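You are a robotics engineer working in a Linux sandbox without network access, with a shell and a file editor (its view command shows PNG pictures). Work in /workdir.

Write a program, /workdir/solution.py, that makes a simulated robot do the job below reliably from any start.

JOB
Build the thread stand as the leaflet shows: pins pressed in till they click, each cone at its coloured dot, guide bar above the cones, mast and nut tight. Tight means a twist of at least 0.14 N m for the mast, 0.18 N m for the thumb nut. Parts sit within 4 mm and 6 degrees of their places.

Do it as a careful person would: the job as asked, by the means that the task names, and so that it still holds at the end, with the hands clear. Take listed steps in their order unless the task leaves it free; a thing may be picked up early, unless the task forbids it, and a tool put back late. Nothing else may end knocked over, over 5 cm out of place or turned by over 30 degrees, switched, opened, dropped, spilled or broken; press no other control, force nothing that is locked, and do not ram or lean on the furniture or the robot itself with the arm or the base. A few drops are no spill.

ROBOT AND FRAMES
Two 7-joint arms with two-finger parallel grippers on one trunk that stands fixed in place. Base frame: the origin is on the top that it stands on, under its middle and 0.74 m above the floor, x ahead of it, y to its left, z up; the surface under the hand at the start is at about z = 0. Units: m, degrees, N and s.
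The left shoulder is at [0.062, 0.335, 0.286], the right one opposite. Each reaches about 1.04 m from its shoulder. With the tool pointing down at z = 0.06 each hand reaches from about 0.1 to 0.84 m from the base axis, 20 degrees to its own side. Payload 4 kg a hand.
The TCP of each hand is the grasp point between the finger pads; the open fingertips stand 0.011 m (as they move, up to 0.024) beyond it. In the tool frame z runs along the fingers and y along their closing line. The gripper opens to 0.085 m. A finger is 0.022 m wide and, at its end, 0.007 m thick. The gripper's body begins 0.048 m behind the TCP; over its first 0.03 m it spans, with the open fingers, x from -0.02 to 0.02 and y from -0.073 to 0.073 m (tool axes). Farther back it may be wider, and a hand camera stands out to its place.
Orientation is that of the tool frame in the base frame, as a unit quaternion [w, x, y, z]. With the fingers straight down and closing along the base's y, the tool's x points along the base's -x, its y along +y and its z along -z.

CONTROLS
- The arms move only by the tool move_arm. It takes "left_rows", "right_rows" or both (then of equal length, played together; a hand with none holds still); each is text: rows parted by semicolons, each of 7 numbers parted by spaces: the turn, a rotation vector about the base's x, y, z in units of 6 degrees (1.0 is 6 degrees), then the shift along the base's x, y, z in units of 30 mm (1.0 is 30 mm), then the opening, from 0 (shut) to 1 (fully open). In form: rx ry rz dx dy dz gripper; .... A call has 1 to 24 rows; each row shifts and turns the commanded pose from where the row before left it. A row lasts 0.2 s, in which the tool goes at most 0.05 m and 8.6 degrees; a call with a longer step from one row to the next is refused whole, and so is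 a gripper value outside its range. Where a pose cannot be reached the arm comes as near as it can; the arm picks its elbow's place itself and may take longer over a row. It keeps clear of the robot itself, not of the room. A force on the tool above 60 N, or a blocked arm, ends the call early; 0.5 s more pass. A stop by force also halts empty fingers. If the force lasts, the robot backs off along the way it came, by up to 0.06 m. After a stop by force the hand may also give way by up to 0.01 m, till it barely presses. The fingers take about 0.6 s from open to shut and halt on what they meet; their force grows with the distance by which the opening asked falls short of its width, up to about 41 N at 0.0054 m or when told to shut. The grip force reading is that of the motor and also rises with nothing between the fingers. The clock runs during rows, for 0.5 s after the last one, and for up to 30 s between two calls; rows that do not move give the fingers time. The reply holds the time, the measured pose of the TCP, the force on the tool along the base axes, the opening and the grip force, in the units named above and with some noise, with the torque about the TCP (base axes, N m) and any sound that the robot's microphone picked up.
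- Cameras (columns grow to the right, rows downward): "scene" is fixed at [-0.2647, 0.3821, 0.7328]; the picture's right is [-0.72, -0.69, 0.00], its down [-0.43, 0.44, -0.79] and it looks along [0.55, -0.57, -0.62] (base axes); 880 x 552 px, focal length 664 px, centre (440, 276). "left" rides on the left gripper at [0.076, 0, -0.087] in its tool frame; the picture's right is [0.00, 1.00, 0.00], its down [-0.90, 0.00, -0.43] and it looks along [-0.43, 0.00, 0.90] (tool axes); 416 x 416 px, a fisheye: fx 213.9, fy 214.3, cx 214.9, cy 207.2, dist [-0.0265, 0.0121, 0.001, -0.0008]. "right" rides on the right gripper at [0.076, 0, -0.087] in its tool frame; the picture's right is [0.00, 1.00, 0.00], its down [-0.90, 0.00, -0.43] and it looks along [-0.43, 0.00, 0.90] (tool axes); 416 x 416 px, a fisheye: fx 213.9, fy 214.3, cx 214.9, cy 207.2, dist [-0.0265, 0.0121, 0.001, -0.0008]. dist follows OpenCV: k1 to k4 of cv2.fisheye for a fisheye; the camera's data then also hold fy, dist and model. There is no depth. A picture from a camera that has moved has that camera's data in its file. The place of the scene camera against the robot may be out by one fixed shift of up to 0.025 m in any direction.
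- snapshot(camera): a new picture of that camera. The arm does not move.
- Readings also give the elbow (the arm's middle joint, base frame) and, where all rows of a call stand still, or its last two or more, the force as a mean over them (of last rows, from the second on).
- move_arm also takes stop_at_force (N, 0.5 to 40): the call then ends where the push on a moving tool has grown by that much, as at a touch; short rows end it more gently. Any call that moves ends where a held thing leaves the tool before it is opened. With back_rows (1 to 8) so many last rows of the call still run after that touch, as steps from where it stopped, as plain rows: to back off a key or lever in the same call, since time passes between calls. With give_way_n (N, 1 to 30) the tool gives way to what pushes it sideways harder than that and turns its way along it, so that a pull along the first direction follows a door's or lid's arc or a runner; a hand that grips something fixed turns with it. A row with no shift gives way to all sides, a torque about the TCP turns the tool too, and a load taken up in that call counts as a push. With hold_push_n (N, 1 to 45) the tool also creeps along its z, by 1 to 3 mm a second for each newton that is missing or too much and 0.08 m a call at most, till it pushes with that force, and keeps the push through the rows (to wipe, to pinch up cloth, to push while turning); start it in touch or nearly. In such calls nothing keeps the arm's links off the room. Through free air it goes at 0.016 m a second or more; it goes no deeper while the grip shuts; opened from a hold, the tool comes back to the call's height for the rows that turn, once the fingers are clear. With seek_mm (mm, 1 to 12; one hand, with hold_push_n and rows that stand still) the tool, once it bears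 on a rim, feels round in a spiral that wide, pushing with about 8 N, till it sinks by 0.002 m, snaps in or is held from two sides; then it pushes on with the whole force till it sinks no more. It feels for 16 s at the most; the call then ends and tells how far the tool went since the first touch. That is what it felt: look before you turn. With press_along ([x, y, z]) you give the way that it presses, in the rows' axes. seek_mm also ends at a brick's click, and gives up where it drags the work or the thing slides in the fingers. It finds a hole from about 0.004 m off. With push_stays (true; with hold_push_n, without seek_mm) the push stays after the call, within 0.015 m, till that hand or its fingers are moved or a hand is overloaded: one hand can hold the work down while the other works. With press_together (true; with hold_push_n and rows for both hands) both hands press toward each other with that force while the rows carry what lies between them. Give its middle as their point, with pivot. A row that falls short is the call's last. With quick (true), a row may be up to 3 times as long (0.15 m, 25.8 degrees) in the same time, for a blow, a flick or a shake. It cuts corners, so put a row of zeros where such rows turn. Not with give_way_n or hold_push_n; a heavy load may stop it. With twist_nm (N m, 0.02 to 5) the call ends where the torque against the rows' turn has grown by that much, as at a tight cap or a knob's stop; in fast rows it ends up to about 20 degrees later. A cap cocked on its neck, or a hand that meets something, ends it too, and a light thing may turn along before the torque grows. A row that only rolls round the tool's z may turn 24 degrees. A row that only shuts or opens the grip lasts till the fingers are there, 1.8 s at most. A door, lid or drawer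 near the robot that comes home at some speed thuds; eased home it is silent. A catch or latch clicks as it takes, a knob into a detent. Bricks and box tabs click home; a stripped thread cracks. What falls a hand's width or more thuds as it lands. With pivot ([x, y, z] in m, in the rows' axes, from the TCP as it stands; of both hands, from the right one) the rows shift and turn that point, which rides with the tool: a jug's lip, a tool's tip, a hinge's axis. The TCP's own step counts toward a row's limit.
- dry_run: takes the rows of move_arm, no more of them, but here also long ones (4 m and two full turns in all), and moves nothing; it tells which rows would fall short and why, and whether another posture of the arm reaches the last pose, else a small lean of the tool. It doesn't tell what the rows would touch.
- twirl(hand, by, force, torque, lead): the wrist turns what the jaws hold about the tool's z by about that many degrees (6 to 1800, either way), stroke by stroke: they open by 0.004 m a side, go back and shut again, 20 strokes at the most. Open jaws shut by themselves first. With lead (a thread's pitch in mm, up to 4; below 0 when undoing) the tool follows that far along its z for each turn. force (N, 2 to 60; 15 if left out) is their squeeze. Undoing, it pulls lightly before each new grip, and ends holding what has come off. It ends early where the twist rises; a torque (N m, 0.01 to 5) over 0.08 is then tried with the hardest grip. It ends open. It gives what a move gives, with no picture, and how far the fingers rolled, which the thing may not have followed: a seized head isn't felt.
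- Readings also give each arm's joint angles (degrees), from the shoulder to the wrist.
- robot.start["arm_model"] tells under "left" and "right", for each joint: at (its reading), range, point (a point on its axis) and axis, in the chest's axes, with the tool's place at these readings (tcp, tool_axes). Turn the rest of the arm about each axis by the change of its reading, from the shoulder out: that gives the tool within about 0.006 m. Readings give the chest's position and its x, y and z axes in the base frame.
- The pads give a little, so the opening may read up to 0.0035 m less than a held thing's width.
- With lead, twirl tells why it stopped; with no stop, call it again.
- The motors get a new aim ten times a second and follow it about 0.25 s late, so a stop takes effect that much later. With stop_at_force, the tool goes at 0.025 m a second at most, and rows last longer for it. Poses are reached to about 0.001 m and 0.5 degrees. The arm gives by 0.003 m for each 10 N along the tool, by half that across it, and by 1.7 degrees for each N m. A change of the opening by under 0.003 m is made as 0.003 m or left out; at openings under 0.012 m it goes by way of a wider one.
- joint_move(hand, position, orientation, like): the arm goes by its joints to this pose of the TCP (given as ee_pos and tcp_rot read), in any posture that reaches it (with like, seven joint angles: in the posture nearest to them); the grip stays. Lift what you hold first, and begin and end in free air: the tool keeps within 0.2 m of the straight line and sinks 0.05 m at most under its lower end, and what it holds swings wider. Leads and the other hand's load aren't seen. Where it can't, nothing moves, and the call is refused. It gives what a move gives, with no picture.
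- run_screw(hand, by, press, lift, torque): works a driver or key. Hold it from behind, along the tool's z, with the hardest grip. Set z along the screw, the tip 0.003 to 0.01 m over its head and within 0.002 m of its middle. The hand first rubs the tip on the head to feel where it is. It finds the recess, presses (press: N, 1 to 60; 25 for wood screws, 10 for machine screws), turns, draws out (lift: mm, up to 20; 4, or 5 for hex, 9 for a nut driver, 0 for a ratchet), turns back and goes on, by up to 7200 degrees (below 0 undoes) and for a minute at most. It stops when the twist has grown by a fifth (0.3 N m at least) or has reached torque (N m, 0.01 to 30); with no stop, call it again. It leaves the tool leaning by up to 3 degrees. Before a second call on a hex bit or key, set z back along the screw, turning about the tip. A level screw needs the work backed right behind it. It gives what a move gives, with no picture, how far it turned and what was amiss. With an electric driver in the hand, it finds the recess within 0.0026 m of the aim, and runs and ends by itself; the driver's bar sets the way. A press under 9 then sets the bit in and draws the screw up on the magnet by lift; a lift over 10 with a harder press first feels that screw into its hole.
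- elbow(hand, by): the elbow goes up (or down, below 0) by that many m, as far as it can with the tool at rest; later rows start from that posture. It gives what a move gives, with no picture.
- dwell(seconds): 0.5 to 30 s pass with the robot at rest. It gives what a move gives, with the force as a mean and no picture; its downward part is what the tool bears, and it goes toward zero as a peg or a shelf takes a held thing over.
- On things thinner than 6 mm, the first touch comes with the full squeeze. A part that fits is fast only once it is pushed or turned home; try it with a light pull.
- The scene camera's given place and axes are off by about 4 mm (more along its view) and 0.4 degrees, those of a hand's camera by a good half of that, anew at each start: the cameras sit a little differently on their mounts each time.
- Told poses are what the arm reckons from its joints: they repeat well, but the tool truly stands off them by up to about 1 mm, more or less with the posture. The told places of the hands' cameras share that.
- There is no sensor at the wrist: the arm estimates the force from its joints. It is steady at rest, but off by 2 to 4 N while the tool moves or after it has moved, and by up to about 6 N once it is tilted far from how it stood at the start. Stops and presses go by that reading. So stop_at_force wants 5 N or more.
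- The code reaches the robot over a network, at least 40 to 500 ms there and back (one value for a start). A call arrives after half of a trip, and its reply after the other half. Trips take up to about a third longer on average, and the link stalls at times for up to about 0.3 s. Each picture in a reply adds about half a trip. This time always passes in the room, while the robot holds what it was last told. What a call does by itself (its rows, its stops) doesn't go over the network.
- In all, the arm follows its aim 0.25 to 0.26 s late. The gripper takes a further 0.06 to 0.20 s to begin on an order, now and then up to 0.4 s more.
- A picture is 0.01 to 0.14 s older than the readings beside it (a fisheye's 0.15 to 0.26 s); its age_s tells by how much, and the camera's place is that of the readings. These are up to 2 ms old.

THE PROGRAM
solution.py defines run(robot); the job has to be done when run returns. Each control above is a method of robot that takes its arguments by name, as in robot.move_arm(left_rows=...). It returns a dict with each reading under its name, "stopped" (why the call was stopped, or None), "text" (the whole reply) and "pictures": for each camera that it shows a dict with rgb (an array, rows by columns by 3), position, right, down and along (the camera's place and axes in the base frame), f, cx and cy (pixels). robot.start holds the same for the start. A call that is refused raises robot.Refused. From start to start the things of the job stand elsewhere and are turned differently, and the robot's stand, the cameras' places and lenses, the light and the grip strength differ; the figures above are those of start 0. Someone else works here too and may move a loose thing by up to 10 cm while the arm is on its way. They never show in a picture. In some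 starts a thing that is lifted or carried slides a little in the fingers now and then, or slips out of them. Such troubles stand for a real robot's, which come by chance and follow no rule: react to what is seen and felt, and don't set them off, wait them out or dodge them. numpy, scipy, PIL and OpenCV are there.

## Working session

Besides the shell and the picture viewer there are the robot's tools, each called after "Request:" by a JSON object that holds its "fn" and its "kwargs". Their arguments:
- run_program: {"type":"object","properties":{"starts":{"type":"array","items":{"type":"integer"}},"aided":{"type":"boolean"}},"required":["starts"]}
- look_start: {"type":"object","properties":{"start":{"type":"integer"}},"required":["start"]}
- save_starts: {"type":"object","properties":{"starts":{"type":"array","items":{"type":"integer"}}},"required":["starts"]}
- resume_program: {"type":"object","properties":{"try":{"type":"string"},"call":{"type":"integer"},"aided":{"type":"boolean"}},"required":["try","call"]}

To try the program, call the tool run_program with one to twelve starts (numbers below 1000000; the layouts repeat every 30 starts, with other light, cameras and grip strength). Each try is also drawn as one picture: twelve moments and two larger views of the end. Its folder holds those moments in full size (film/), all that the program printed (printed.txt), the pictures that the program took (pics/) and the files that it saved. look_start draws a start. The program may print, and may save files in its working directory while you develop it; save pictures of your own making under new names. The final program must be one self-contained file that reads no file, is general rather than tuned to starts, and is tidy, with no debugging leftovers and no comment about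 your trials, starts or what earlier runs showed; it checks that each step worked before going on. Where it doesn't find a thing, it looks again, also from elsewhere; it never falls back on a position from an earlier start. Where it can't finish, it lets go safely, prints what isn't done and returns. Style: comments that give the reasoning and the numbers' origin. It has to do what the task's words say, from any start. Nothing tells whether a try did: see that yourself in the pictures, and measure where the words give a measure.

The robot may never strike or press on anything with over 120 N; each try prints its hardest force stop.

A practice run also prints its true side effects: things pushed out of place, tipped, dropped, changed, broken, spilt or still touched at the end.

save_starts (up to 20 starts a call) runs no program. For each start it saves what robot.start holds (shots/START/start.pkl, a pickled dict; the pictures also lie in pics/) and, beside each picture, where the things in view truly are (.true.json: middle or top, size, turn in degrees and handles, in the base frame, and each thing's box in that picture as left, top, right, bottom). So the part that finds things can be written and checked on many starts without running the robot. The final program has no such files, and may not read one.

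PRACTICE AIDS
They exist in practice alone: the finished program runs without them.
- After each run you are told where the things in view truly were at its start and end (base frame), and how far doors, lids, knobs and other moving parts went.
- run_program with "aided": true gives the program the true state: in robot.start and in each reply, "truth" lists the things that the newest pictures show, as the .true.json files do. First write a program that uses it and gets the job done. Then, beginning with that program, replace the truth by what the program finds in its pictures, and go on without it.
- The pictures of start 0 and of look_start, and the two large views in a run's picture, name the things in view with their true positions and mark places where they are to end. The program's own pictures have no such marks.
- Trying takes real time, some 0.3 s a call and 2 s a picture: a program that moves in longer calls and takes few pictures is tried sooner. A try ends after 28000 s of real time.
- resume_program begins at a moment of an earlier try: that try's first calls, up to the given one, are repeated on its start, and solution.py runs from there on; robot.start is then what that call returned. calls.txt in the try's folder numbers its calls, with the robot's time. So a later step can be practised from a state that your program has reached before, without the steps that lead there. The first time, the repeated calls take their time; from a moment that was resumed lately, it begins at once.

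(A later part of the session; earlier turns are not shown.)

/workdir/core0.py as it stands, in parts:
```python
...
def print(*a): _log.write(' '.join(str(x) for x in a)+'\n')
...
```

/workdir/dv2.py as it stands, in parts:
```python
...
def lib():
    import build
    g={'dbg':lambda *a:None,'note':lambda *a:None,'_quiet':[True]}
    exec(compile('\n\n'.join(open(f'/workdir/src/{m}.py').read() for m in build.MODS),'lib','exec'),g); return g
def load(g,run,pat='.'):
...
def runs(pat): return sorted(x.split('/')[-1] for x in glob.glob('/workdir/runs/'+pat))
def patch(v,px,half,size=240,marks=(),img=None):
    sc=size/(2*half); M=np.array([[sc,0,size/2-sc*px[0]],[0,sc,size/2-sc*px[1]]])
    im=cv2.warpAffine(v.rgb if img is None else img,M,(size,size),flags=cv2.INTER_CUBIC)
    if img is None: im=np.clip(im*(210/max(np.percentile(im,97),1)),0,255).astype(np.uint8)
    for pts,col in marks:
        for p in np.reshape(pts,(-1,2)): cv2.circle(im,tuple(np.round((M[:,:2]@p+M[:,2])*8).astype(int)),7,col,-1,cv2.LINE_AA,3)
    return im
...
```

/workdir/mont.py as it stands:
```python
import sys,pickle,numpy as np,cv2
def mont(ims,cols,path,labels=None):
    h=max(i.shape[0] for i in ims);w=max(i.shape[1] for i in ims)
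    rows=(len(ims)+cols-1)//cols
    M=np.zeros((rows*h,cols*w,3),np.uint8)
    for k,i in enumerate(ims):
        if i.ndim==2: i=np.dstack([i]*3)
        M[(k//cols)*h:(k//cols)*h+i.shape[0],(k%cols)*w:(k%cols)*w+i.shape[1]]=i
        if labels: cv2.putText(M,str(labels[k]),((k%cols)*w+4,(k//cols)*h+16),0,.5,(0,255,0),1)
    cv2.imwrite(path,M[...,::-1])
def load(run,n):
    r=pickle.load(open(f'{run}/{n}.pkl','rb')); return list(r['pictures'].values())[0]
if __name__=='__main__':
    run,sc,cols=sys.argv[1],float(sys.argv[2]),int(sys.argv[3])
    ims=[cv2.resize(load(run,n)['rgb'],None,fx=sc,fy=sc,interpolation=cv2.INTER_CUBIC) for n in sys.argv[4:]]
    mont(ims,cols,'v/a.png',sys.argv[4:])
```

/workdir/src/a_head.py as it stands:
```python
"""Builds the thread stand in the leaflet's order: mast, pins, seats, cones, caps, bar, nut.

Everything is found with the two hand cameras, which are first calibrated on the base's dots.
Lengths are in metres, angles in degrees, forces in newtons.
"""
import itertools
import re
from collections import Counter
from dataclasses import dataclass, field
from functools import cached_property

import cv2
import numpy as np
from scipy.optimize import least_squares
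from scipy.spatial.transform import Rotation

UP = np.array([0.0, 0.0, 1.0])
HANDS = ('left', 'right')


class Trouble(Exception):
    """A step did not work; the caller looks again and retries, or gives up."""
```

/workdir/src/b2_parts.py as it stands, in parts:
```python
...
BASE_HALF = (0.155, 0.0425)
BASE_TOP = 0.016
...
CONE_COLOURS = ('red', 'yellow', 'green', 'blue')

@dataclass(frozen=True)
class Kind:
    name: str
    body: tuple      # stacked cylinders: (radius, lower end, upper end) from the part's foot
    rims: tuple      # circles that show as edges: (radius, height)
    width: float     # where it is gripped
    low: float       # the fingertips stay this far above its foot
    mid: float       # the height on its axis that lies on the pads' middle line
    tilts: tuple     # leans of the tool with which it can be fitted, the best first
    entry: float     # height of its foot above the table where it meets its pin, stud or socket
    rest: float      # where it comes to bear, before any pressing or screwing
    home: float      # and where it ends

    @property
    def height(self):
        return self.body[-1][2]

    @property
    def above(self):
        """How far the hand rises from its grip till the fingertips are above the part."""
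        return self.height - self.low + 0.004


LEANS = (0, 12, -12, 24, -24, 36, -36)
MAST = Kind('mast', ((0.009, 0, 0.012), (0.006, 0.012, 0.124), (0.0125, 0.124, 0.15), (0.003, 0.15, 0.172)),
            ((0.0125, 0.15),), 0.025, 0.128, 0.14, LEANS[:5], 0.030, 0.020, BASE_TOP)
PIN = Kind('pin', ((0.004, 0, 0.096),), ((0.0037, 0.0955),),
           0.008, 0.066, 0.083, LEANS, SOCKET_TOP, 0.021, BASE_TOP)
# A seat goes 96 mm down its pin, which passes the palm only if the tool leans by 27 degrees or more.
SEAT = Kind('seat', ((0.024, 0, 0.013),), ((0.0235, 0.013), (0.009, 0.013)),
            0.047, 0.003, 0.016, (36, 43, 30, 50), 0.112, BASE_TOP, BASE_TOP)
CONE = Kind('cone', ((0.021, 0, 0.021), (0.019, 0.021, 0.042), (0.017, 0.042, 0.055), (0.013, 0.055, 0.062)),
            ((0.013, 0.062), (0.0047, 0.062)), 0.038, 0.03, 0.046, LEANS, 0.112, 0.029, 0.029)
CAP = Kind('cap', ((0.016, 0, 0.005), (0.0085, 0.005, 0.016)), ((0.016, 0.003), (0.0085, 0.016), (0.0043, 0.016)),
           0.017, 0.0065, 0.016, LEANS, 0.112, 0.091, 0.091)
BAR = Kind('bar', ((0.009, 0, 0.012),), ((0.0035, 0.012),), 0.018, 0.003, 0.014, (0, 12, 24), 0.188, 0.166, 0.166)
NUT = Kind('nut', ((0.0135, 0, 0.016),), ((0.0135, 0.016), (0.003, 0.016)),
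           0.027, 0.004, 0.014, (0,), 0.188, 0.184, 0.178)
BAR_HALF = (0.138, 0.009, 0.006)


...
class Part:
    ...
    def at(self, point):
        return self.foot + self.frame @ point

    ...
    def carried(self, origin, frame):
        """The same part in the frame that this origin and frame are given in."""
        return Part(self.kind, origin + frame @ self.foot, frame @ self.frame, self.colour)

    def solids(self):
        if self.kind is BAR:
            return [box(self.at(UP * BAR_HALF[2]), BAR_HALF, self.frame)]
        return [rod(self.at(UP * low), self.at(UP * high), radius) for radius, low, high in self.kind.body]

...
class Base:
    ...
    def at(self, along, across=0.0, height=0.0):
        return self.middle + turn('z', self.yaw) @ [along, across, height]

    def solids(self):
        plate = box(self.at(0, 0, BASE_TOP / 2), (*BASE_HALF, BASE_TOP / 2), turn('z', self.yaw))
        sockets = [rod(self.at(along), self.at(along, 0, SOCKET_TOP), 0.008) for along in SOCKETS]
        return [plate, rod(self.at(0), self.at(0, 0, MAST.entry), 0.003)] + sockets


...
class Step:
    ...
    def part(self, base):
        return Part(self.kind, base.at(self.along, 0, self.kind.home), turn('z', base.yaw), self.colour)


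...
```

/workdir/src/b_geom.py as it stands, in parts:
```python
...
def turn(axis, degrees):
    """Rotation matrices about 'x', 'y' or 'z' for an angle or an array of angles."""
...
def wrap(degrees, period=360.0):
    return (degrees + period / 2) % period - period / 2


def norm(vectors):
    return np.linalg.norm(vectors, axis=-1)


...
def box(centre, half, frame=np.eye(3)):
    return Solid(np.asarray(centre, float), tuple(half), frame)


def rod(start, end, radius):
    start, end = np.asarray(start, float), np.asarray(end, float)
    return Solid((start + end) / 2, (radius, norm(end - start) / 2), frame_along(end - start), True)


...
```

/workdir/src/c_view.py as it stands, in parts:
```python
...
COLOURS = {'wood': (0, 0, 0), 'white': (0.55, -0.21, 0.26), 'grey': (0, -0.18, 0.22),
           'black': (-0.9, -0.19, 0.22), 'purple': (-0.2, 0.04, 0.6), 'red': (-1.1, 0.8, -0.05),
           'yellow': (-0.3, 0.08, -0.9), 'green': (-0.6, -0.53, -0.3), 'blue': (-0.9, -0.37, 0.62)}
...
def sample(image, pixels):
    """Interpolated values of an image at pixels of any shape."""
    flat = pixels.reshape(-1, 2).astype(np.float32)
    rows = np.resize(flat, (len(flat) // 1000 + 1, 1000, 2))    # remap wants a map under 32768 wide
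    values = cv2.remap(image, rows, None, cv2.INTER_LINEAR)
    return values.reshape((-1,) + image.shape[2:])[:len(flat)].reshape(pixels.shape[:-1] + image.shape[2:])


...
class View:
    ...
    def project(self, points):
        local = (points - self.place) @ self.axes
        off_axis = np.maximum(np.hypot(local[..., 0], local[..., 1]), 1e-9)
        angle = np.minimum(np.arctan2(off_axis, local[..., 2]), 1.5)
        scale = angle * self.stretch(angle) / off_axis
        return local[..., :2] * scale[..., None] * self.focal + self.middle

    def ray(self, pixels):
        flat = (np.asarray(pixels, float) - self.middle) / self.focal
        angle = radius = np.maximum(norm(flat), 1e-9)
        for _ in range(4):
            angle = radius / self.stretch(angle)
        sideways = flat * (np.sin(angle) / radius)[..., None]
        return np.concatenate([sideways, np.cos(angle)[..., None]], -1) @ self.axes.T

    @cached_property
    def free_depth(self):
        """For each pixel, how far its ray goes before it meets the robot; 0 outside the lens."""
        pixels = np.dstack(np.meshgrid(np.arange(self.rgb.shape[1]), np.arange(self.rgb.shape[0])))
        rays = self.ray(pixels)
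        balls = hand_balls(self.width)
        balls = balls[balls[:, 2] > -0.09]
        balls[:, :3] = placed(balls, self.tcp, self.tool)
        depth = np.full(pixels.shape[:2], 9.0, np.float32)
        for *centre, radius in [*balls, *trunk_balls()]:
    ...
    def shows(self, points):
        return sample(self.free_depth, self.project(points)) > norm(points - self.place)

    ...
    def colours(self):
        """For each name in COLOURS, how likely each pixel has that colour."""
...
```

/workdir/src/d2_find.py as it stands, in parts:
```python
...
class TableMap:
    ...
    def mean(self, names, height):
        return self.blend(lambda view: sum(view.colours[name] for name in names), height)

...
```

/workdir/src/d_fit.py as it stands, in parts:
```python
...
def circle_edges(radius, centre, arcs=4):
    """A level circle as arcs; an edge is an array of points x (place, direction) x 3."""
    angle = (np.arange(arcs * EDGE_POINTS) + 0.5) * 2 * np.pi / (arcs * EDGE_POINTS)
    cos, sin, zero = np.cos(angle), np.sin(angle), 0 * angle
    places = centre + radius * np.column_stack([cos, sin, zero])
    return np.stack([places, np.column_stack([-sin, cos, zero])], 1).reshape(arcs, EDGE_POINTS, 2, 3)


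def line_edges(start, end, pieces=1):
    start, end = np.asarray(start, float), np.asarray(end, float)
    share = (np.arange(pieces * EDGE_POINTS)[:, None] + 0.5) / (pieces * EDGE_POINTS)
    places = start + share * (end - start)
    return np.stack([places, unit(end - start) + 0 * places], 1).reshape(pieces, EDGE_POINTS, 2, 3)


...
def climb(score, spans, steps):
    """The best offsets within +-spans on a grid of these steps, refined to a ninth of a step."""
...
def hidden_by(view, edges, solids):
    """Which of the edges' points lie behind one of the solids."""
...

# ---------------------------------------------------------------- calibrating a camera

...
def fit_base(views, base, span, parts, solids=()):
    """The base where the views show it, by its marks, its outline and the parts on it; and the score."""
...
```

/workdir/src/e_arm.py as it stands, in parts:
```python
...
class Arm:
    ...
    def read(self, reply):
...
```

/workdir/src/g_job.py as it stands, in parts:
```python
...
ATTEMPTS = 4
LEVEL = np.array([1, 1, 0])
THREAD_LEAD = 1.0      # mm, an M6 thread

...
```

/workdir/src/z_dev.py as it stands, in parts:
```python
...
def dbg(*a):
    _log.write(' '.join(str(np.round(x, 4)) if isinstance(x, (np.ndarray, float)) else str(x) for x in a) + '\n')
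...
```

View /workdir/runs/018_start37/film.png

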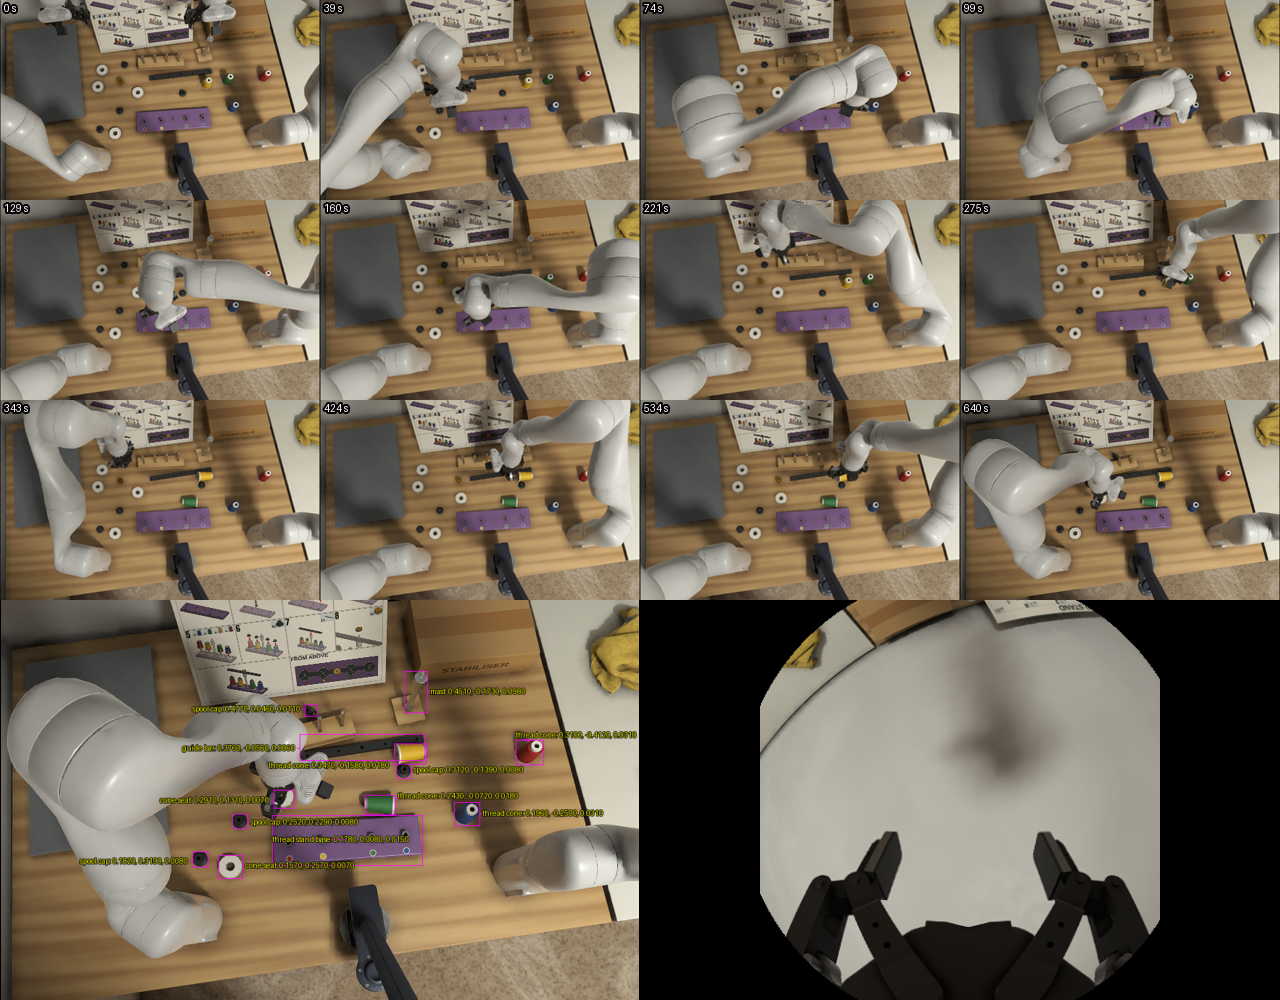

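```bash
cd /workdir && cat > /tmp/t10.py <<'E'
import sys; sys.path.insert(0,'/workdir')
from dv2 import *
import collections
g=lib(); globals().update({k:v for k,v in g.items() if not k.startswith('__')})
rnd=np.random.default_rng(0); S=collections.defaultdict(list)
def region(v,base,solids):
    out=[]
    for axis,sign in itertools.product((0,1),(1,-1)):
        def band(off):
            a=np.zeros((2,3)); a[:,axis]=sign*(BASE_HALF[axis]+off); a[:,1-axis]=np.array([-.9,.9])*BASE_HALF[1-axis]
            e=line_edges(base.at(*a[0,:2],BASE_TOP),base.at(*a[1,:2],BASE_TOP),3); p=e[:,:,0]; ok=v.shows(p)&~hidden_by(v,e,solids)
            return sample(v.colours['purple']+v.colours['blue'],v.project(p)),ok
        (i,a),(o,b)=band(-.005),band(.02); ok=a&b
        if ok.sum()>=6: out.append((i-o)[ok].mean())
    return out
for run in runs('017_*')[int(sys.argv[1])::2]:
    for v in load(g,run,'^(high|over|twirl)'):
        T=[t for t in v.truth or [] if t['name']=='thread stand base']
        if not T: continue
        parts=[s.part(v.base) for s in v.done]; solids=v.held.carried(v.tcp,v.tool).solids() if v.held else []
        b,s=fit_base([v],v.base,.004,parts,solids); key=v.tag.split()[0]+(' bar' if v.kind is BAR else '')
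        S['err '+key].append(norm((b.middle-T[0]['centre'])[:2])*1000); S['yaw '+key].append(abs(wrap(b.yaw-T[0]['yaw'],180))); S['true '+key].append(s)
        if key.startswith('high'):
            al=solids+[x for p in parts for x in p.solids()]; r=region(v,b,al); S['sides'].append(len(r)); S['true region'].append(min(r,default=9))
            for ang in (rnd.uniform(0,360),rnd.choice([0,180])):
                w=Base(v.base.middle+rnd.uniform(.01,.1)*turn('z',v.base.yaw+ang)[:,0],v.base.yaw); pw=[s.part(w) for s in v.done]
                b,s=fit_base([v],w,.004,pw,solids); S['false'+str(ang in(0,180))].append(s); S['false region'+str(ang in(0,180))].append(min(region(v,b,solids+[x for p in pw for x in p.solids()]),default=9))
for k in sorted(S): print(f'{k:18s} n={len(S[k]):3d}',np.round(np.percentile(S[k],[0,2,10,50,90,98,100]),2))
E
export OMP_NUM_THREADS=1; (python3 /tmp/t10.py 0 > /tmp/o0 & python3 /tmp/t10.py 1 > /tmp/o1; wait); paste /tmp/o0 /tmp/o1 | cut -c1-170
```

```text
err high           n=106 [0.13 0.19 0.32 0.86 1.88 2.28 2.76]	err high           n= 73 [0.09 0.22 0.45 0.96 1.65 2.5  4.86]
err high bar       n=  6 [0.81 0.85 0.99 1.54 2.57 2.85 2.91]	err high bar       n=  5 [0.57 0.58 0.62 0.75 1.13 1.14 1.14]
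err over           n=106 [0.11 0.2  0.29 0.94 1.75 2.3  2.62]	err over           n= 73 [0.11 0.13 0.32 0.79 1.52 3.02 3.22]
err over bar       n=  6 [0.5  0.51 0.55 1.47 1.83 1.92 1.94]	err over bar       n=  5 [0.46 0.46 0.47 1.58 2.27 2.52 2.58]
err twirl          n= 31 [0.07 0.07 0.48 0.95 1.66 2.24 2.47]	err twirl          n= 23 [0.23 0.24 0.31 0.84 1.58 1.69 1.75]
false regionFalse  n=112 [-0.94 -0.82 -0.6  -0.05  0.    0.36  0.79]	false regionFalse  n= 78 [-0.94 -0.81 -0.59 -0.01  0.01  0.16  0.33]
false regionTrue   n=112 [-0.8  -0.72 -0.47 -0.    0.15  0.68  0.82]	false regionTrue   n= 78 [-0.79 -0.72 -0.43 -0.    0.25  0.68  0.84]
falseFalse         n=112 [0.14 0.15 0.17 0.21 0.27 0.31 0.33]	falseFalse         n= 78 [0.15 0.15 0.16 0.21 0.26 0.29 0.31]
falseTrue          n=112 [0.17 0.19 0.21 0.25 0.31 0.36 0.38]	falseTrue          n= 78 [0.18 0.2  0.21 0.25 0.3  0.33 0.35]
sides              n=112 [1. 2. 3. 3. 4. 4. 4.]	sides              n= 78 [2. 2. 3. 3. 4. 4. 4.]
true high          n=106 [0.32 0.33 0.36 0.42 0.49 0.54 0.56]	true high          n= 73 [0.33 0.34 0.36 0.41 0.48 0.51 0.54]
true high bar      n=  6 [0.33 0.34 0.35 0.38 0.41 0.43 0.43]	true high bar      n=  5 [0.31 0.31 0.32 0.37 0.42 0.44 0.44]
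true over          n=106 [0.31 0.33 0.37 0.43 0.5  0.53 0.54]	true over          n= 73 [0.32 0.34 0.37 0.44 0.48 0.5  0.53]
true over bar      n=  6 [0.32 0.32 0.33 0.37 0.41 0.42 0.43]	true over bar      n=  5 [0.32 0.32 0.32 0.33 0.43 0.45 0.45]
true region        n=112 [0.12 0.19 0.43 0.8  0.88 0.94 0.97]	true region        n= 78 [0.13 0.21 0.61 0.84 0.89 0.94 0.96]
true twirl         n= 31 [0.31 0.31 0.33 0.38 0.45 0.47 0.48]	true twirl         n= 23 [0.34 0.35 0.36 0.4  0.46 0.47 0.47]
yaw high           n=106 [0.01 0.01 0.05 0.21 0.42 0.65 0.68]	yaw high           n= 73 [0.   0.01 0.04 0.34 0.61 1.2  1.7 ]
yaw high bar       n=  6 [0.14 0.15 0.19 0.29 1.13 1.17 1.18]	yaw high bar       n=  5 [0.04 0.05 0.07 0.28 0.46 0.5  0.51]
yaw over           n=106 [0.01 0.01 0.05 0.19 0.46 0.68 0.79]	yaw over           n= 73 [0.01 0.01 0.03 0.31 0.63 0.86 2.1 ]
yaw over bar       n=  6 [0.17 0.17 0.18 0.33 0.86 1.16 1.24]	yaw over bar       n=  5 [0.1  0.12 0.17 0.32 0.79 0.81 0.81]
yaw twirl          n= 31 [0.01 0.01 0.02 0.15 0.35 0.5  0.66]	yaw twirl          n= 23 [0.   0.01 0.04 0.21 0.46 0.55 0.57]
```

```bash
cd /workdir && cp -r src src_018 && python3 - <<'E'
p='src/b2_parts.py'; s=open(p).read()
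i=s.index('@dataclass(frozen=True)\nclass Kind'); j=s.index('@dataclass\nclass Base')
s=s[:i]+'''@dataclass(frozen=True)
class Kind:
    name: str
    paint: tuple     # names in COLOURS; none for steel, and a cone has its thread's
    body: tuple      # stacked cylinders: (radius, lower end, upper end) from the part's foot
    rims: tuple      # circles that show as edges: (radius, height)
    width: float     # where it is gripped
    low: float       # the fingertips stay this far above its foot
    mid: float       # the height on its axis that lies on the pads' middle line
    leans: tuple     # of the tool as it fits the part, the best first
    entry: float     # height of its foot above the table where it meets its pin, stud or socket
    rest: float      # where it comes to bear, before any pressing or screwing
    home: float      # and where it ends
    falls: tuple = ()    # tilts at which its shape lets it lie
    holds: tuple = ()    # heights on its axis at which a fallen one is gripped, the best first

    @property
    def height(self):
        return self.body[-1][2]


LEANS = (0, 12, -12, 24, -24, 36, -36)
MAST = Kind('mast', paint=(),
            body=((0.009, 0, 0.012), (0.006, 0.012, 0.124), (0.0125, 0.124, 0.15), (0.003, 0.15, 0.172)),
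            rims=((0.0125, 0.15),), width=0.025, low=0.128, mid=0.14, leans=LEANS[:5],
            entry=0.030, rest=0.020, home=BASE_TOP, falls=(88.4,), holds=(0.1, 0.08))
PIN = Kind('pin', paint=(), body=((0.004, 0, 0.096),),
           rims=((0.0037, 0.0955),), width=0.008, low=0.066, mid=0.083, leans=LEANS,
           entry=0.028, rest=0.021, home=BASE_TOP, falls=(90,), holds=(0.07, 0.05))
# A seat goes 96 mm down its pin, which passes the palm only if the tool leans by 27 degrees or more.
SEAT = Kind('seat', paint=('white', 'grey'), body=((0.024, 0, 0.013),),
            rims=((0.0235, 0.013), (0.009, 0.013)), width=0.047, low=0.003, mid=0.016, leans=(36, 43, 30, 50),
            entry=0.112, rest=BASE_TOP, home=BASE_TOP)
# The thread tapers from 21 to 16 mm of radius, between a white foot and a white top.
CONE = Kind('cone', paint=(),
            body=((0.021, 0, 0.004), (0.02, 0.004, 0.017), (0.019, 0.017, 0.03), (0.018, 0.03, 0.043),
                  (0.0167, 0.043, 0.055), (0.013, 0.055, 0.062)),
            rims=((0.013, 0.062), (0.0047, 0.062)), width=0.038, low=0.03, mid=0.046, leans=LEANS,
            entry=0.112, rest=0.029, home=0.029, falls=(95, 180), holds=(0.036, 0.026, 0.046))
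CAP = Kind('cap', paint=('black', 'grey'), body=((0.016, 0, 0.0025), (0.012, 0.0025, 0.005), (0.0088, 0.005, 0.016)),
           rims=((0.016, 0.003), (0.0085, 0.016), (0.0043, 0.016)), width=0.017, low=0.0065, mid=0.016, leans=LEANS,
           entry=0.112, rest=0.091, home=0.091, falls=(117, 180), holds=(0.0012,))
BAR = Kind('bar', paint=('black', 'grey'), body=((0.009, 0, 0.012),),
           rims=((0.0035, 0.012),), width=0.018, low=0.003, mid=0.014, leans=(0, 12, 24),
           entry=0.188, rest=0.166, home=0.166)
NUT = Kind('nut', paint=('yellow',), body=((0.0135, 0, 0.016),),
           rims=((0.0135, 0.016), (0.003, 0.016)), width=0.027, low=0.004, mid=0.014, leans=(0,),
           entry=0.188, rest=0.184, home=0.178, falls=(90,), holds=(0.008,))
STEEL = (MAST, PIN)
BAR_HALF = (0.138, 0.009, 0.006)


@dataclass(eq=False)
class Part:
    kind: Kind
    foot: np.ndarray
    frame: np.ndarray = field(default_factory=lambda: np.eye(3))
    colour: str = ''

    def at(self, point):
        return self.foot + point @ self.frame.T

    @property
    def middle(self):
        return self.at(UP * self.kind.height / 2)

    @property
    def yaw(self):
        """Of the bar's length, or of the way that a fallen part's top points."""
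        return np.degrees(np.arctan2(-self.frame[0, 1], self.frame[1, 1]))

    @property
    def tilt(self):
        return np.degrees(np.arccos(np.clip(self.frame[2, 2], -1, 1)))

    @property
    def fallen(self):
        return self.tilt > 45

    @property
    def span(self):
        """The heights of its lowest and its highest point."""
        heights = [self.at(UP * end)[2] + side * radius * norm(self.frame[:2, 2])
                   for radius, *ends in self.kind.body for end in ends for side in (-1, 1)]
        return min(heights), max(heights)

    def carried(self, origin, frame=np.eye(3)):
        """The same part in the frame that this origin and frame are given in."""
        return Part(self.kind, origin + frame @ self.foot, frame @ self.frame, self.colour)

    def resting(self, spot, tilt, yaw):
        """The same part on the table, with its middle above the spot."""
        part = Part(self.kind, np.zeros(3), turn('z', yaw) @ turn('y', tilt), self.colour)
        return part.carried((spot - part.middle) * LEVEL - part.span[0] * UP)

    def solids(self):
        if self.kind is BAR:
            return [box(self.middle, BAR_HALF, self.frame)]
        return [rod(self.at(UP * low), self.at(UP * high), radius) for radius, low, high in self.kind.body]

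    def balls(self):
        """Balls (x, y, z, radius) that fill out the part."""
        if self.kind is BAR:
            balls = np.array([(x, 0, 0.006, 0.01) for x in np.linspace(-0.13, 0.13, 15)])
        else:
            balls = np.array([(0, 0, z, radius) for radius, low, high in self.kind.body
                              for z in np.linspace(low, high, int((high - low) / 0.015) + 3)[1:-1]])
        return np.column_stack([self.at(balls[:, :3]), balls[:, 3]])


'''+s[j:]
open(p,'w').write(s)

p='src/a_head.py'; s=open(p).read()
s=s.replace("UP = np.array([0.0, 0.0, 1.0])\n","UP = np.array([0.0, 0.0, 1.0])\nLEVEL = np.array([1.0, 1.0, 0.0])      # takes the height out of a vector\n")
open(p,'w').write(s)
p='src/g_job.py'; s=open(p).read(); s=s.replace("LEVEL = np.array([1, 1, 0])\n",""); open(p,'w').write(s)

p='src/c_view.py'; s=open(p).read()
s=s.replace('''    @cached_property
    def slopes(self):''','''    def paint(self, part):
        """How much each pixel looks like this part."""
        if part.kind in STEEL:
            return np.clip(self.tint / 0.16, 0, 1)
        return sum(self.colours[name] for name in part.kind.paint or [part.colour])

    @cached_property
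    def slopes(self):''')
open(p,'w').write(s)

p='src/d_fit.py'; s=open(p).read()
i=s.index('# ---------------------------------------------------------------- calibrating a camera')
s=s[:i]+'''# ---------------------------------------------------------------- fitting silhouettes

def silhouette(view, part, corner, size):
    """Where a square window of the picture would show the part's paint."""
    if part.kind is BAR:
        pieces = [(np.array(list(itertools.product((-1, 1), (-1, 1), (0, 2)))) * BAR_HALF, True)]
    else:
        # From the far end to the near one, so that a cone's white foot and top cover its thread.
        eye = (view.place - part.foot) @ part.frame[:, 2]
        pieces = [(np.concatenate([circle_edges(radius, end * UP, 2)[:, :, 0] for end in (low, high)]).reshape(-1, 3),
                   part.kind is not CONE or 0 < low < high < CONE.height)
                  for radius, low, high in sorted(part.kind.body, key=lambda piece: -abs(np.mean(piece[1:]) - eye))]
    mask = np.zeros((3 * size, 3 * size), np.uint8)
    for points, painted in pieces:
        pixels = 3 * (view.project(part.at(points)) - corner) + 1
        cv2.fillConvexPoly(mask, cv2.convexHull(np.round(pixels).astype(np.int32)), int(painted))
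    return cv2.resize(np.float32(mask), (size, size), interpolation=cv2.INTER_AREA)


def painted_share(view, part):
    """How much of the place where the part should be has its paint; 0 if the view does not show it."""
    mask = silhouette(view, part, 0, len(view.rgb)) * (view.free_depth > norm(part.middle - view.place))
    return (mask * view.paint(part)).sum() / (mask.sum() + 20)


def fit_silhouette(views, part, span):
    """The score and the part at its best level shift: the paint just inside its outline, less that outside."""
    matches = []
    for view in views:
        radius = np.hypot(part.kind.height / 2, max(piece[0] for piece in part.kind.body))
        half = int(1.2 * view.focal[0] * radius / norm(part.middle - view.place)) + 8
        mask = silhouette(view, part, view.project(part.middle) - half, 2 * half + 1)
        band = mask - cv2.GaussianBlur(mask, (0, 0), 3)
        matches.append(cv2.filter2D(view.paint(part), -1, 2 * band / (np.abs(band).sum() + 1e-6)))

    def score(shifts):
        return np.mean([sample(match, view.project(part.middle + shifts)) for view, match in zip(views, matches)], 0)
    shift, best = climb(score, [span, span, 0], [0.0015] * 3)
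    return best, part.carried(shift)


def fit_pose(views, part):
    """The score and the pose, upright or fallen, in which the views show this part near its place."""
    def best_of(spot, poses, span):
        return max((fit_silhouette(views, part.resting(spot, *pose), span) for pose in poses), key=lambda fit: fit[0])

    fits = []
    for tilt in part.kind.falls if part.kind in STEEL else (0, *part.kind.falls):
        step = 5 if part.kind in STEEL else 15
        yaws = np.arange(0, 360, step) if tilt % 180 else [0]
        rough = best_of(part.middle, [(tilt, yaw) for yaw in yaws], 0.03)[1]
        yaws = rough.yaw + np.linspace(-0.6, 0.6, 9) * step if tilt % 180 else [0]
        fits.append(best_of(rough.middle, [(tilt, yaw) for yaw in yaws], 0.003))
    dbg('pose', part.kind.name, [(round(p.tilt), round(p.yaw), round(float(s), 2)) for s, p in fits])  # dev
    return max(fits, key=lambda fit: fit[0])


'''+s[i:]
open(p,'w').write(s)
E
cat > /tmp/t11.py <<'E'
import sys,time; sys.path.insert(0,'/workdir')
from dv2 import *
g=lib(); globals().update({k:v for k,v in g.items() if not k.startswith('__')})
L=[]; g['dbg']=lambda *a:L.append(a); ims=[];lab=[]; rnd=np.random.default_rng(0)
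for run in runs('018_*'):
    G={}
    for v in load(g,run,'^inspect'): G.setdefault(v.tag,[]).append(v)
    TT=[l.split() for l in open(f'/workdir/runs/{run}/log.txt') if l.startswith('thing')]
    for tag,V in G.items():
        w=tag.split(); c=np.array([float(w[1]),float(w[2]),0]); kind=V[0].kind
        tt=[t for t in TT if abs(float(t[-5].strip('[,'))-c[0])+abs(float(t[-4].strip('[,'))-c[1])<.002][0]
        col=max(CONE_COLOURS,key=lambda n:sum(sample(v.colours[n],v.project((c+.018*UP)[None]))[0] for v in V)) if kind is CONE else ''
        t=time.time(); s,p=fit_pose(V,Part(kind,c+rnd.uniform(-.01,.01,3)*LEVEL,colour=col)); t=time.time()-t
        a=L[-1][2]
        f,_=fit_pose(V,Part(kind,c+.06*turn('z',rnd.uniform(0,360))[:,0],colour=col))
        print(run[9:],kind.name,'true',tt[-1],'| got %.0f s=%.2f err'%(p.tilt,s),((p.middle-c)*1000).round(1),a,'false %.2f'%f,'%.1fs'%t)
        v=V[-1]; m=silhouette(v,p,0,416); cs=np.concatenate(cv2.findContours(cv2.resize(m,None,fx=4,fy=4).round().astype(np.uint8),0,1)[0]).reshape(-1,2)[::8]
        ims.append(patch(v,v.project(p.middle),{'mast':110,'cone':50}.get(kind.name,35),180,[((cs+.5)/4-.5,(255,0,255))])); lab.append(run[9:])
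mont(ims,8,'v/a.png',lab)
E
python3 /tmp/t11.py
```

```text
37 cone true 95 | got 95 s=0.70 err [ 1.1 -0.6 19. ] [(0, 0, 0.16), (95, -88, 0.7), (180, 0, 0.21)] false 0.08 0.8s
37 cap true 0 | got 0 s=0.46 err [1.4 0.6 8. ] [(0, 0, 0.46), (117, 52, 0.33), (180, 0, 0.21)] false 0.08 1.4s
37 cone true 95 | got 95 s=0.68 err [ 0.2  1.  19. ] [(0, 0, 0.18), (95, 77, 0.68), (180, 0, 0.22)] false 0.10 0.8s
37 cap true 117 | got 117 s=0.46 err [-0.5  0.7 11.8] [(0, 0, 0.26), (117, 140, 0.46), (180, 0, 0.26)] false 0.13 1.3s
37 seat true 180 | got 0 s=0.68 err [-0.4 -0.3  6.5] [(0, 0, 0.68)] false 0.06 0.3s
39 cone true 95 | got 95 s=0.74 err [ 1.1  0.8 19. ] [(0, 0, 0.14), (95, 94, 0.74), (180, 0, 0.23)] false 0.15 0.8s
39 mast true 88 | got 88 s=0.43 err [-0.4  0.5 11.4] [(88, -144, 0.43)] false 0.34 2.5s
39 cone true 95 | got 95 s=0.73 err [ 0.9  0.3 19. ] [(0, 0, 0.25), (95, -2, 0.73), (180, 0, 0.21)] false 0.14 0.8s
39 cap true 0 | got 0 s=0.53 err [-1.1 -1.1  8. ] [(0, 0, 0.53), (117, -176, 0.36), (180, 0, 0.22)] false 0.11 1.3s
39 cap true 117 | got 117 s=0.37 err [ 0.6 -2.2 11.8] [(0, 0, 0.25), (117, 180, 0.37), (180, 0, 0.25)] false 0.27 1.4s
40 cone true 95 | got 95 s=0.74 err [ 0.8  0.8 19. ] [(0, 0, 0.15), (95, 58, 0.74), (180, 0, 0.23)] false 0.14 0.5s
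40 cone true 95 | got 95 s=0.75 err [-0.7  1.3 19. ] [(0, 0, 0.17), (95, 107, 0.75), (180, 0, 0.19)] false 0.11 0.8s
40 cap true 0 | got 0 s=0.53 err [ 0.3 -0.5  8. ] [(0, 0, 0.53), (117, 171, 0.35), (180, 0, 0.22)] false 0.16 1.5s
41 cone true 95 | got 95 s=0.66 err [ 1.  -0.2 19. ] [(0, 0, 0.16), (95, -92, 0.66), (180, 0, 0.19)] false 0.23 0.8s
41 cap true 0 | got 0 s=0.56 err [-0.5  1.8  8. ] [(0, 0, 0.56), (117, 180, 0.34), (180, 0, 0.25)] false 0.11 1.3s
41 seat true 180 | got 0 s=0.71 err [-0.1  1.   6.5] [(0, 0, 0.71)] false 0.05 0.3s
42 cone true 95 | got 95 s=0.55 err [-0.2  0.9 19. ] [(0, 0, 0.12), (95, 77, 0.55), (180, 0, 0.13)] false 0.09 0.8s
42 cone true 95 | got 95 s=0.63 err [-0.5  1.1 19. ] [(0, 0, 0.22), (95, 107, 0.63), (180, 0, 0.15)] false 0.13 0.8s
42 mast true 88 | got 88 s=0.51 err [ 0.5  1.3 11.4] [(88, -105, 0.51)] false 0.10 2.4s
42 cap true 180 | got 180 s=0.55 err [0.7 0.7 8. ] [(0, 0, 0.41), (117, -47, 0.42), (180, 0, 0.55)] false 0.60 0.8s
42 cap true 117 | got 117 s=0.38 err [ 1.   0.8 11.8] [(0, 0, 0.3), (117, 51, 0.38), (180, 0, 0.24)] false 0.07 1.3s
42 cap true 0 | got 0 s=0.52 err [-0.  -0.8  8. ] [(0, 0, 0.52), (117, 173, 0.34), (180, 0, 0.25)] false 0.52 1.1s
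42 cap true 117 | got 117 s=0.38 err [ 1.  -0.4 11.8] [(0, 0, 0.18), (117, 152, 0.38), (180, 0, 0.24)] false 0.13 1.2s
```

View /workdir/v/a.png

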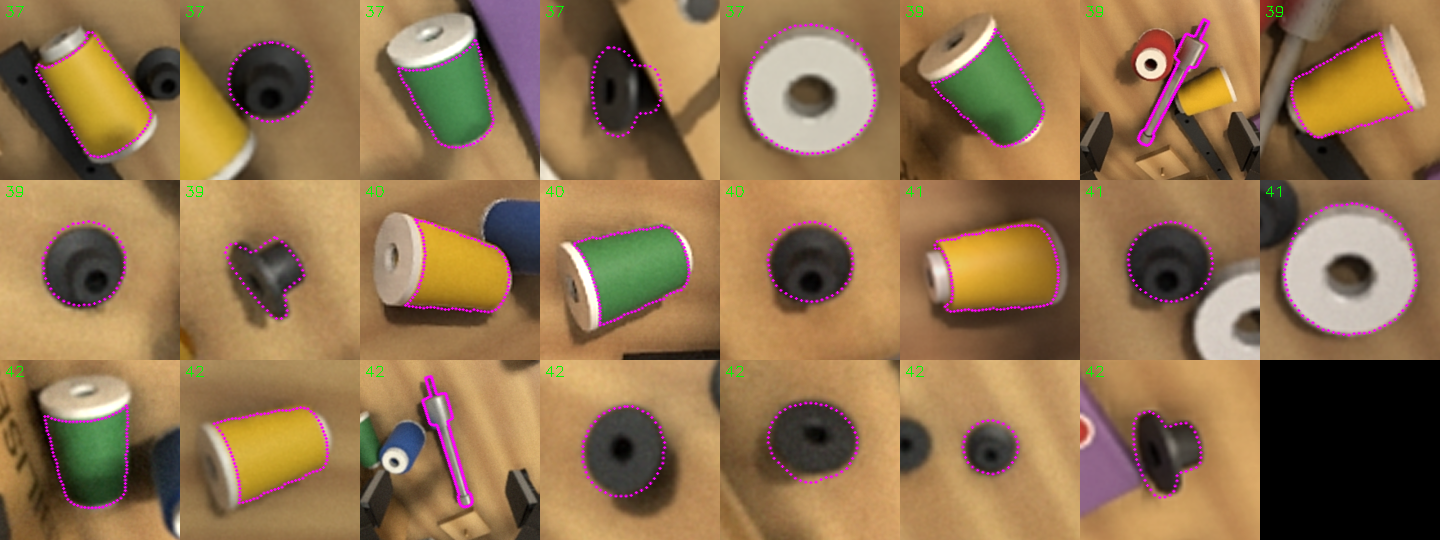

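```bash
cd /workdir && ls src src_018 | head -40 && grep -n "def fit_pose" -A18 src/d_fit.py && cat > /tmp/t12.py <<'E'
import sys; sys.path.insert(0,'/workdir')
from dv2 import *
import collections
g=lib(); globals().update({k:v for k,v in g.items() if not k.startswith('__')})
S=collections.defaultdict(list)
for run in runs('017_*'):
    V=load(g,run,'^(done|tight)')
    for a,v in zip(V,V[1:]):
        if not v.tag.startswith('done') or v.kind in STEEL: continue
        st=v.done[-1]; p=st.part(v.base)
        if st.kind is NUT: p=p.carried(.006*UP)
        s=painted_share(v,p); S['on '+st.kind.name].append(s); S['off '+st.kind.name].append(painted_share(a,p))
        if s<.45: print(run,v.k,st,round(s,2))
for k in sorted(S): print(f'{k:12s} n={len(S[k]):3d}',np.round(np.percentile(S[k],[0,5,10,50,90,95,100]),2))
E
python3 /tmp/t12.py
```

```text
src:
a_head.py
b2_parts.py
b_geom.py
c_view.py
d2_find.py
d_fit.py
e_arm.py
f_plan.py
g_job.py
x_drop.py
x_elbow.py
x_surv2.py
x_survey.py
z_dev.py

src_018:
a_head.py
b2_parts.py
b_geom.py
c_view.py
d2_find.py
d_fit.py
e_arm.py
f_plan.py
g_job.py
x_drop.py
x_elbow.py
x_surv2.py
x_survey.py
z_dev.py
167:def fit_pose(views, part):
168-    """The score and the pose, upright or fallen, in which the views show this part near its place."""
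169-    def best_of(spot, poses, span):
170-        return max((fit_silhouette(views, part.resting(spot, *pose), span) for pose in poses), key=lambda fit: fit[0])
171-
172-    fits = []
173-    for tilt in part.kind.falls if part.kind in STEEL else (0, *part.kind.falls):
174-        step = 5 if part.kind in STEEL else 15
175-        yaws = np.arange(0, 360, step) if tilt % 180 else [0]
176-        rough = best_of(part.middle, [(tilt, yaw) for yaw in yaws], 0.03)[1]
177-        yaws = rough.yaw + np.linspace(-0.6, 0.6, 9) * step if tilt % 180 else [0]
178-        fits.append(best_of(rough.middle, [(tilt, yaw) for yaw in yaws], 0.003))
179-    dbg('pose', part.kind.name, [(round(p.tilt), round(p.yaw), round(float(s), 2)) for s, p in fits])  # dev
180-    return max(fits, key=lambda fit: fit[0])
181-
182-
183-# ---------------------------------------------------------------- calibrating a camera
184-
185-def ring_edges(view, centre, half_width):
017_start0 115 green cone at socket 3 0.33
017_start13 115 green cone at socket 3 0.44
017_start28 118 green cone at socket 3 0.44
017_start28 132 blue cone at socket 4 0.44
off bar      n=  9 [0.12 0.13 0.13 0.2  0.52 0.59 0.67]
off cap      n= 40 [0.   0.   0.   0.35 0.59 0.71 0.79]
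off cone     n= 40 [0.   0.   0.   0.   0.   0.01 0.04]
off nut      n=  9 [0.   0.   0.   0.   0.   0.01 0.01]
off seat     n= 40 [0.01 0.01 0.01 0.15 0.3  0.32 0.44]
on bar       n=  9 [0.79 0.8  0.8  0.82 0.85 0.85 0.86]
on cap       n= 40 [0.66 0.72 0.73 0.76 0.84 0.84 0.89]
on cone      n= 40 [0.33 0.44 0.46 0.67 0.84 0.87 0.89]
on nut       n=  9 [0.61 0.7  0.79 0.87 0.89 0.9  0.9 ]
on seat      n= 40 [0.82 0.83 0.84 0.95 0.96 0.97 0.97]
```

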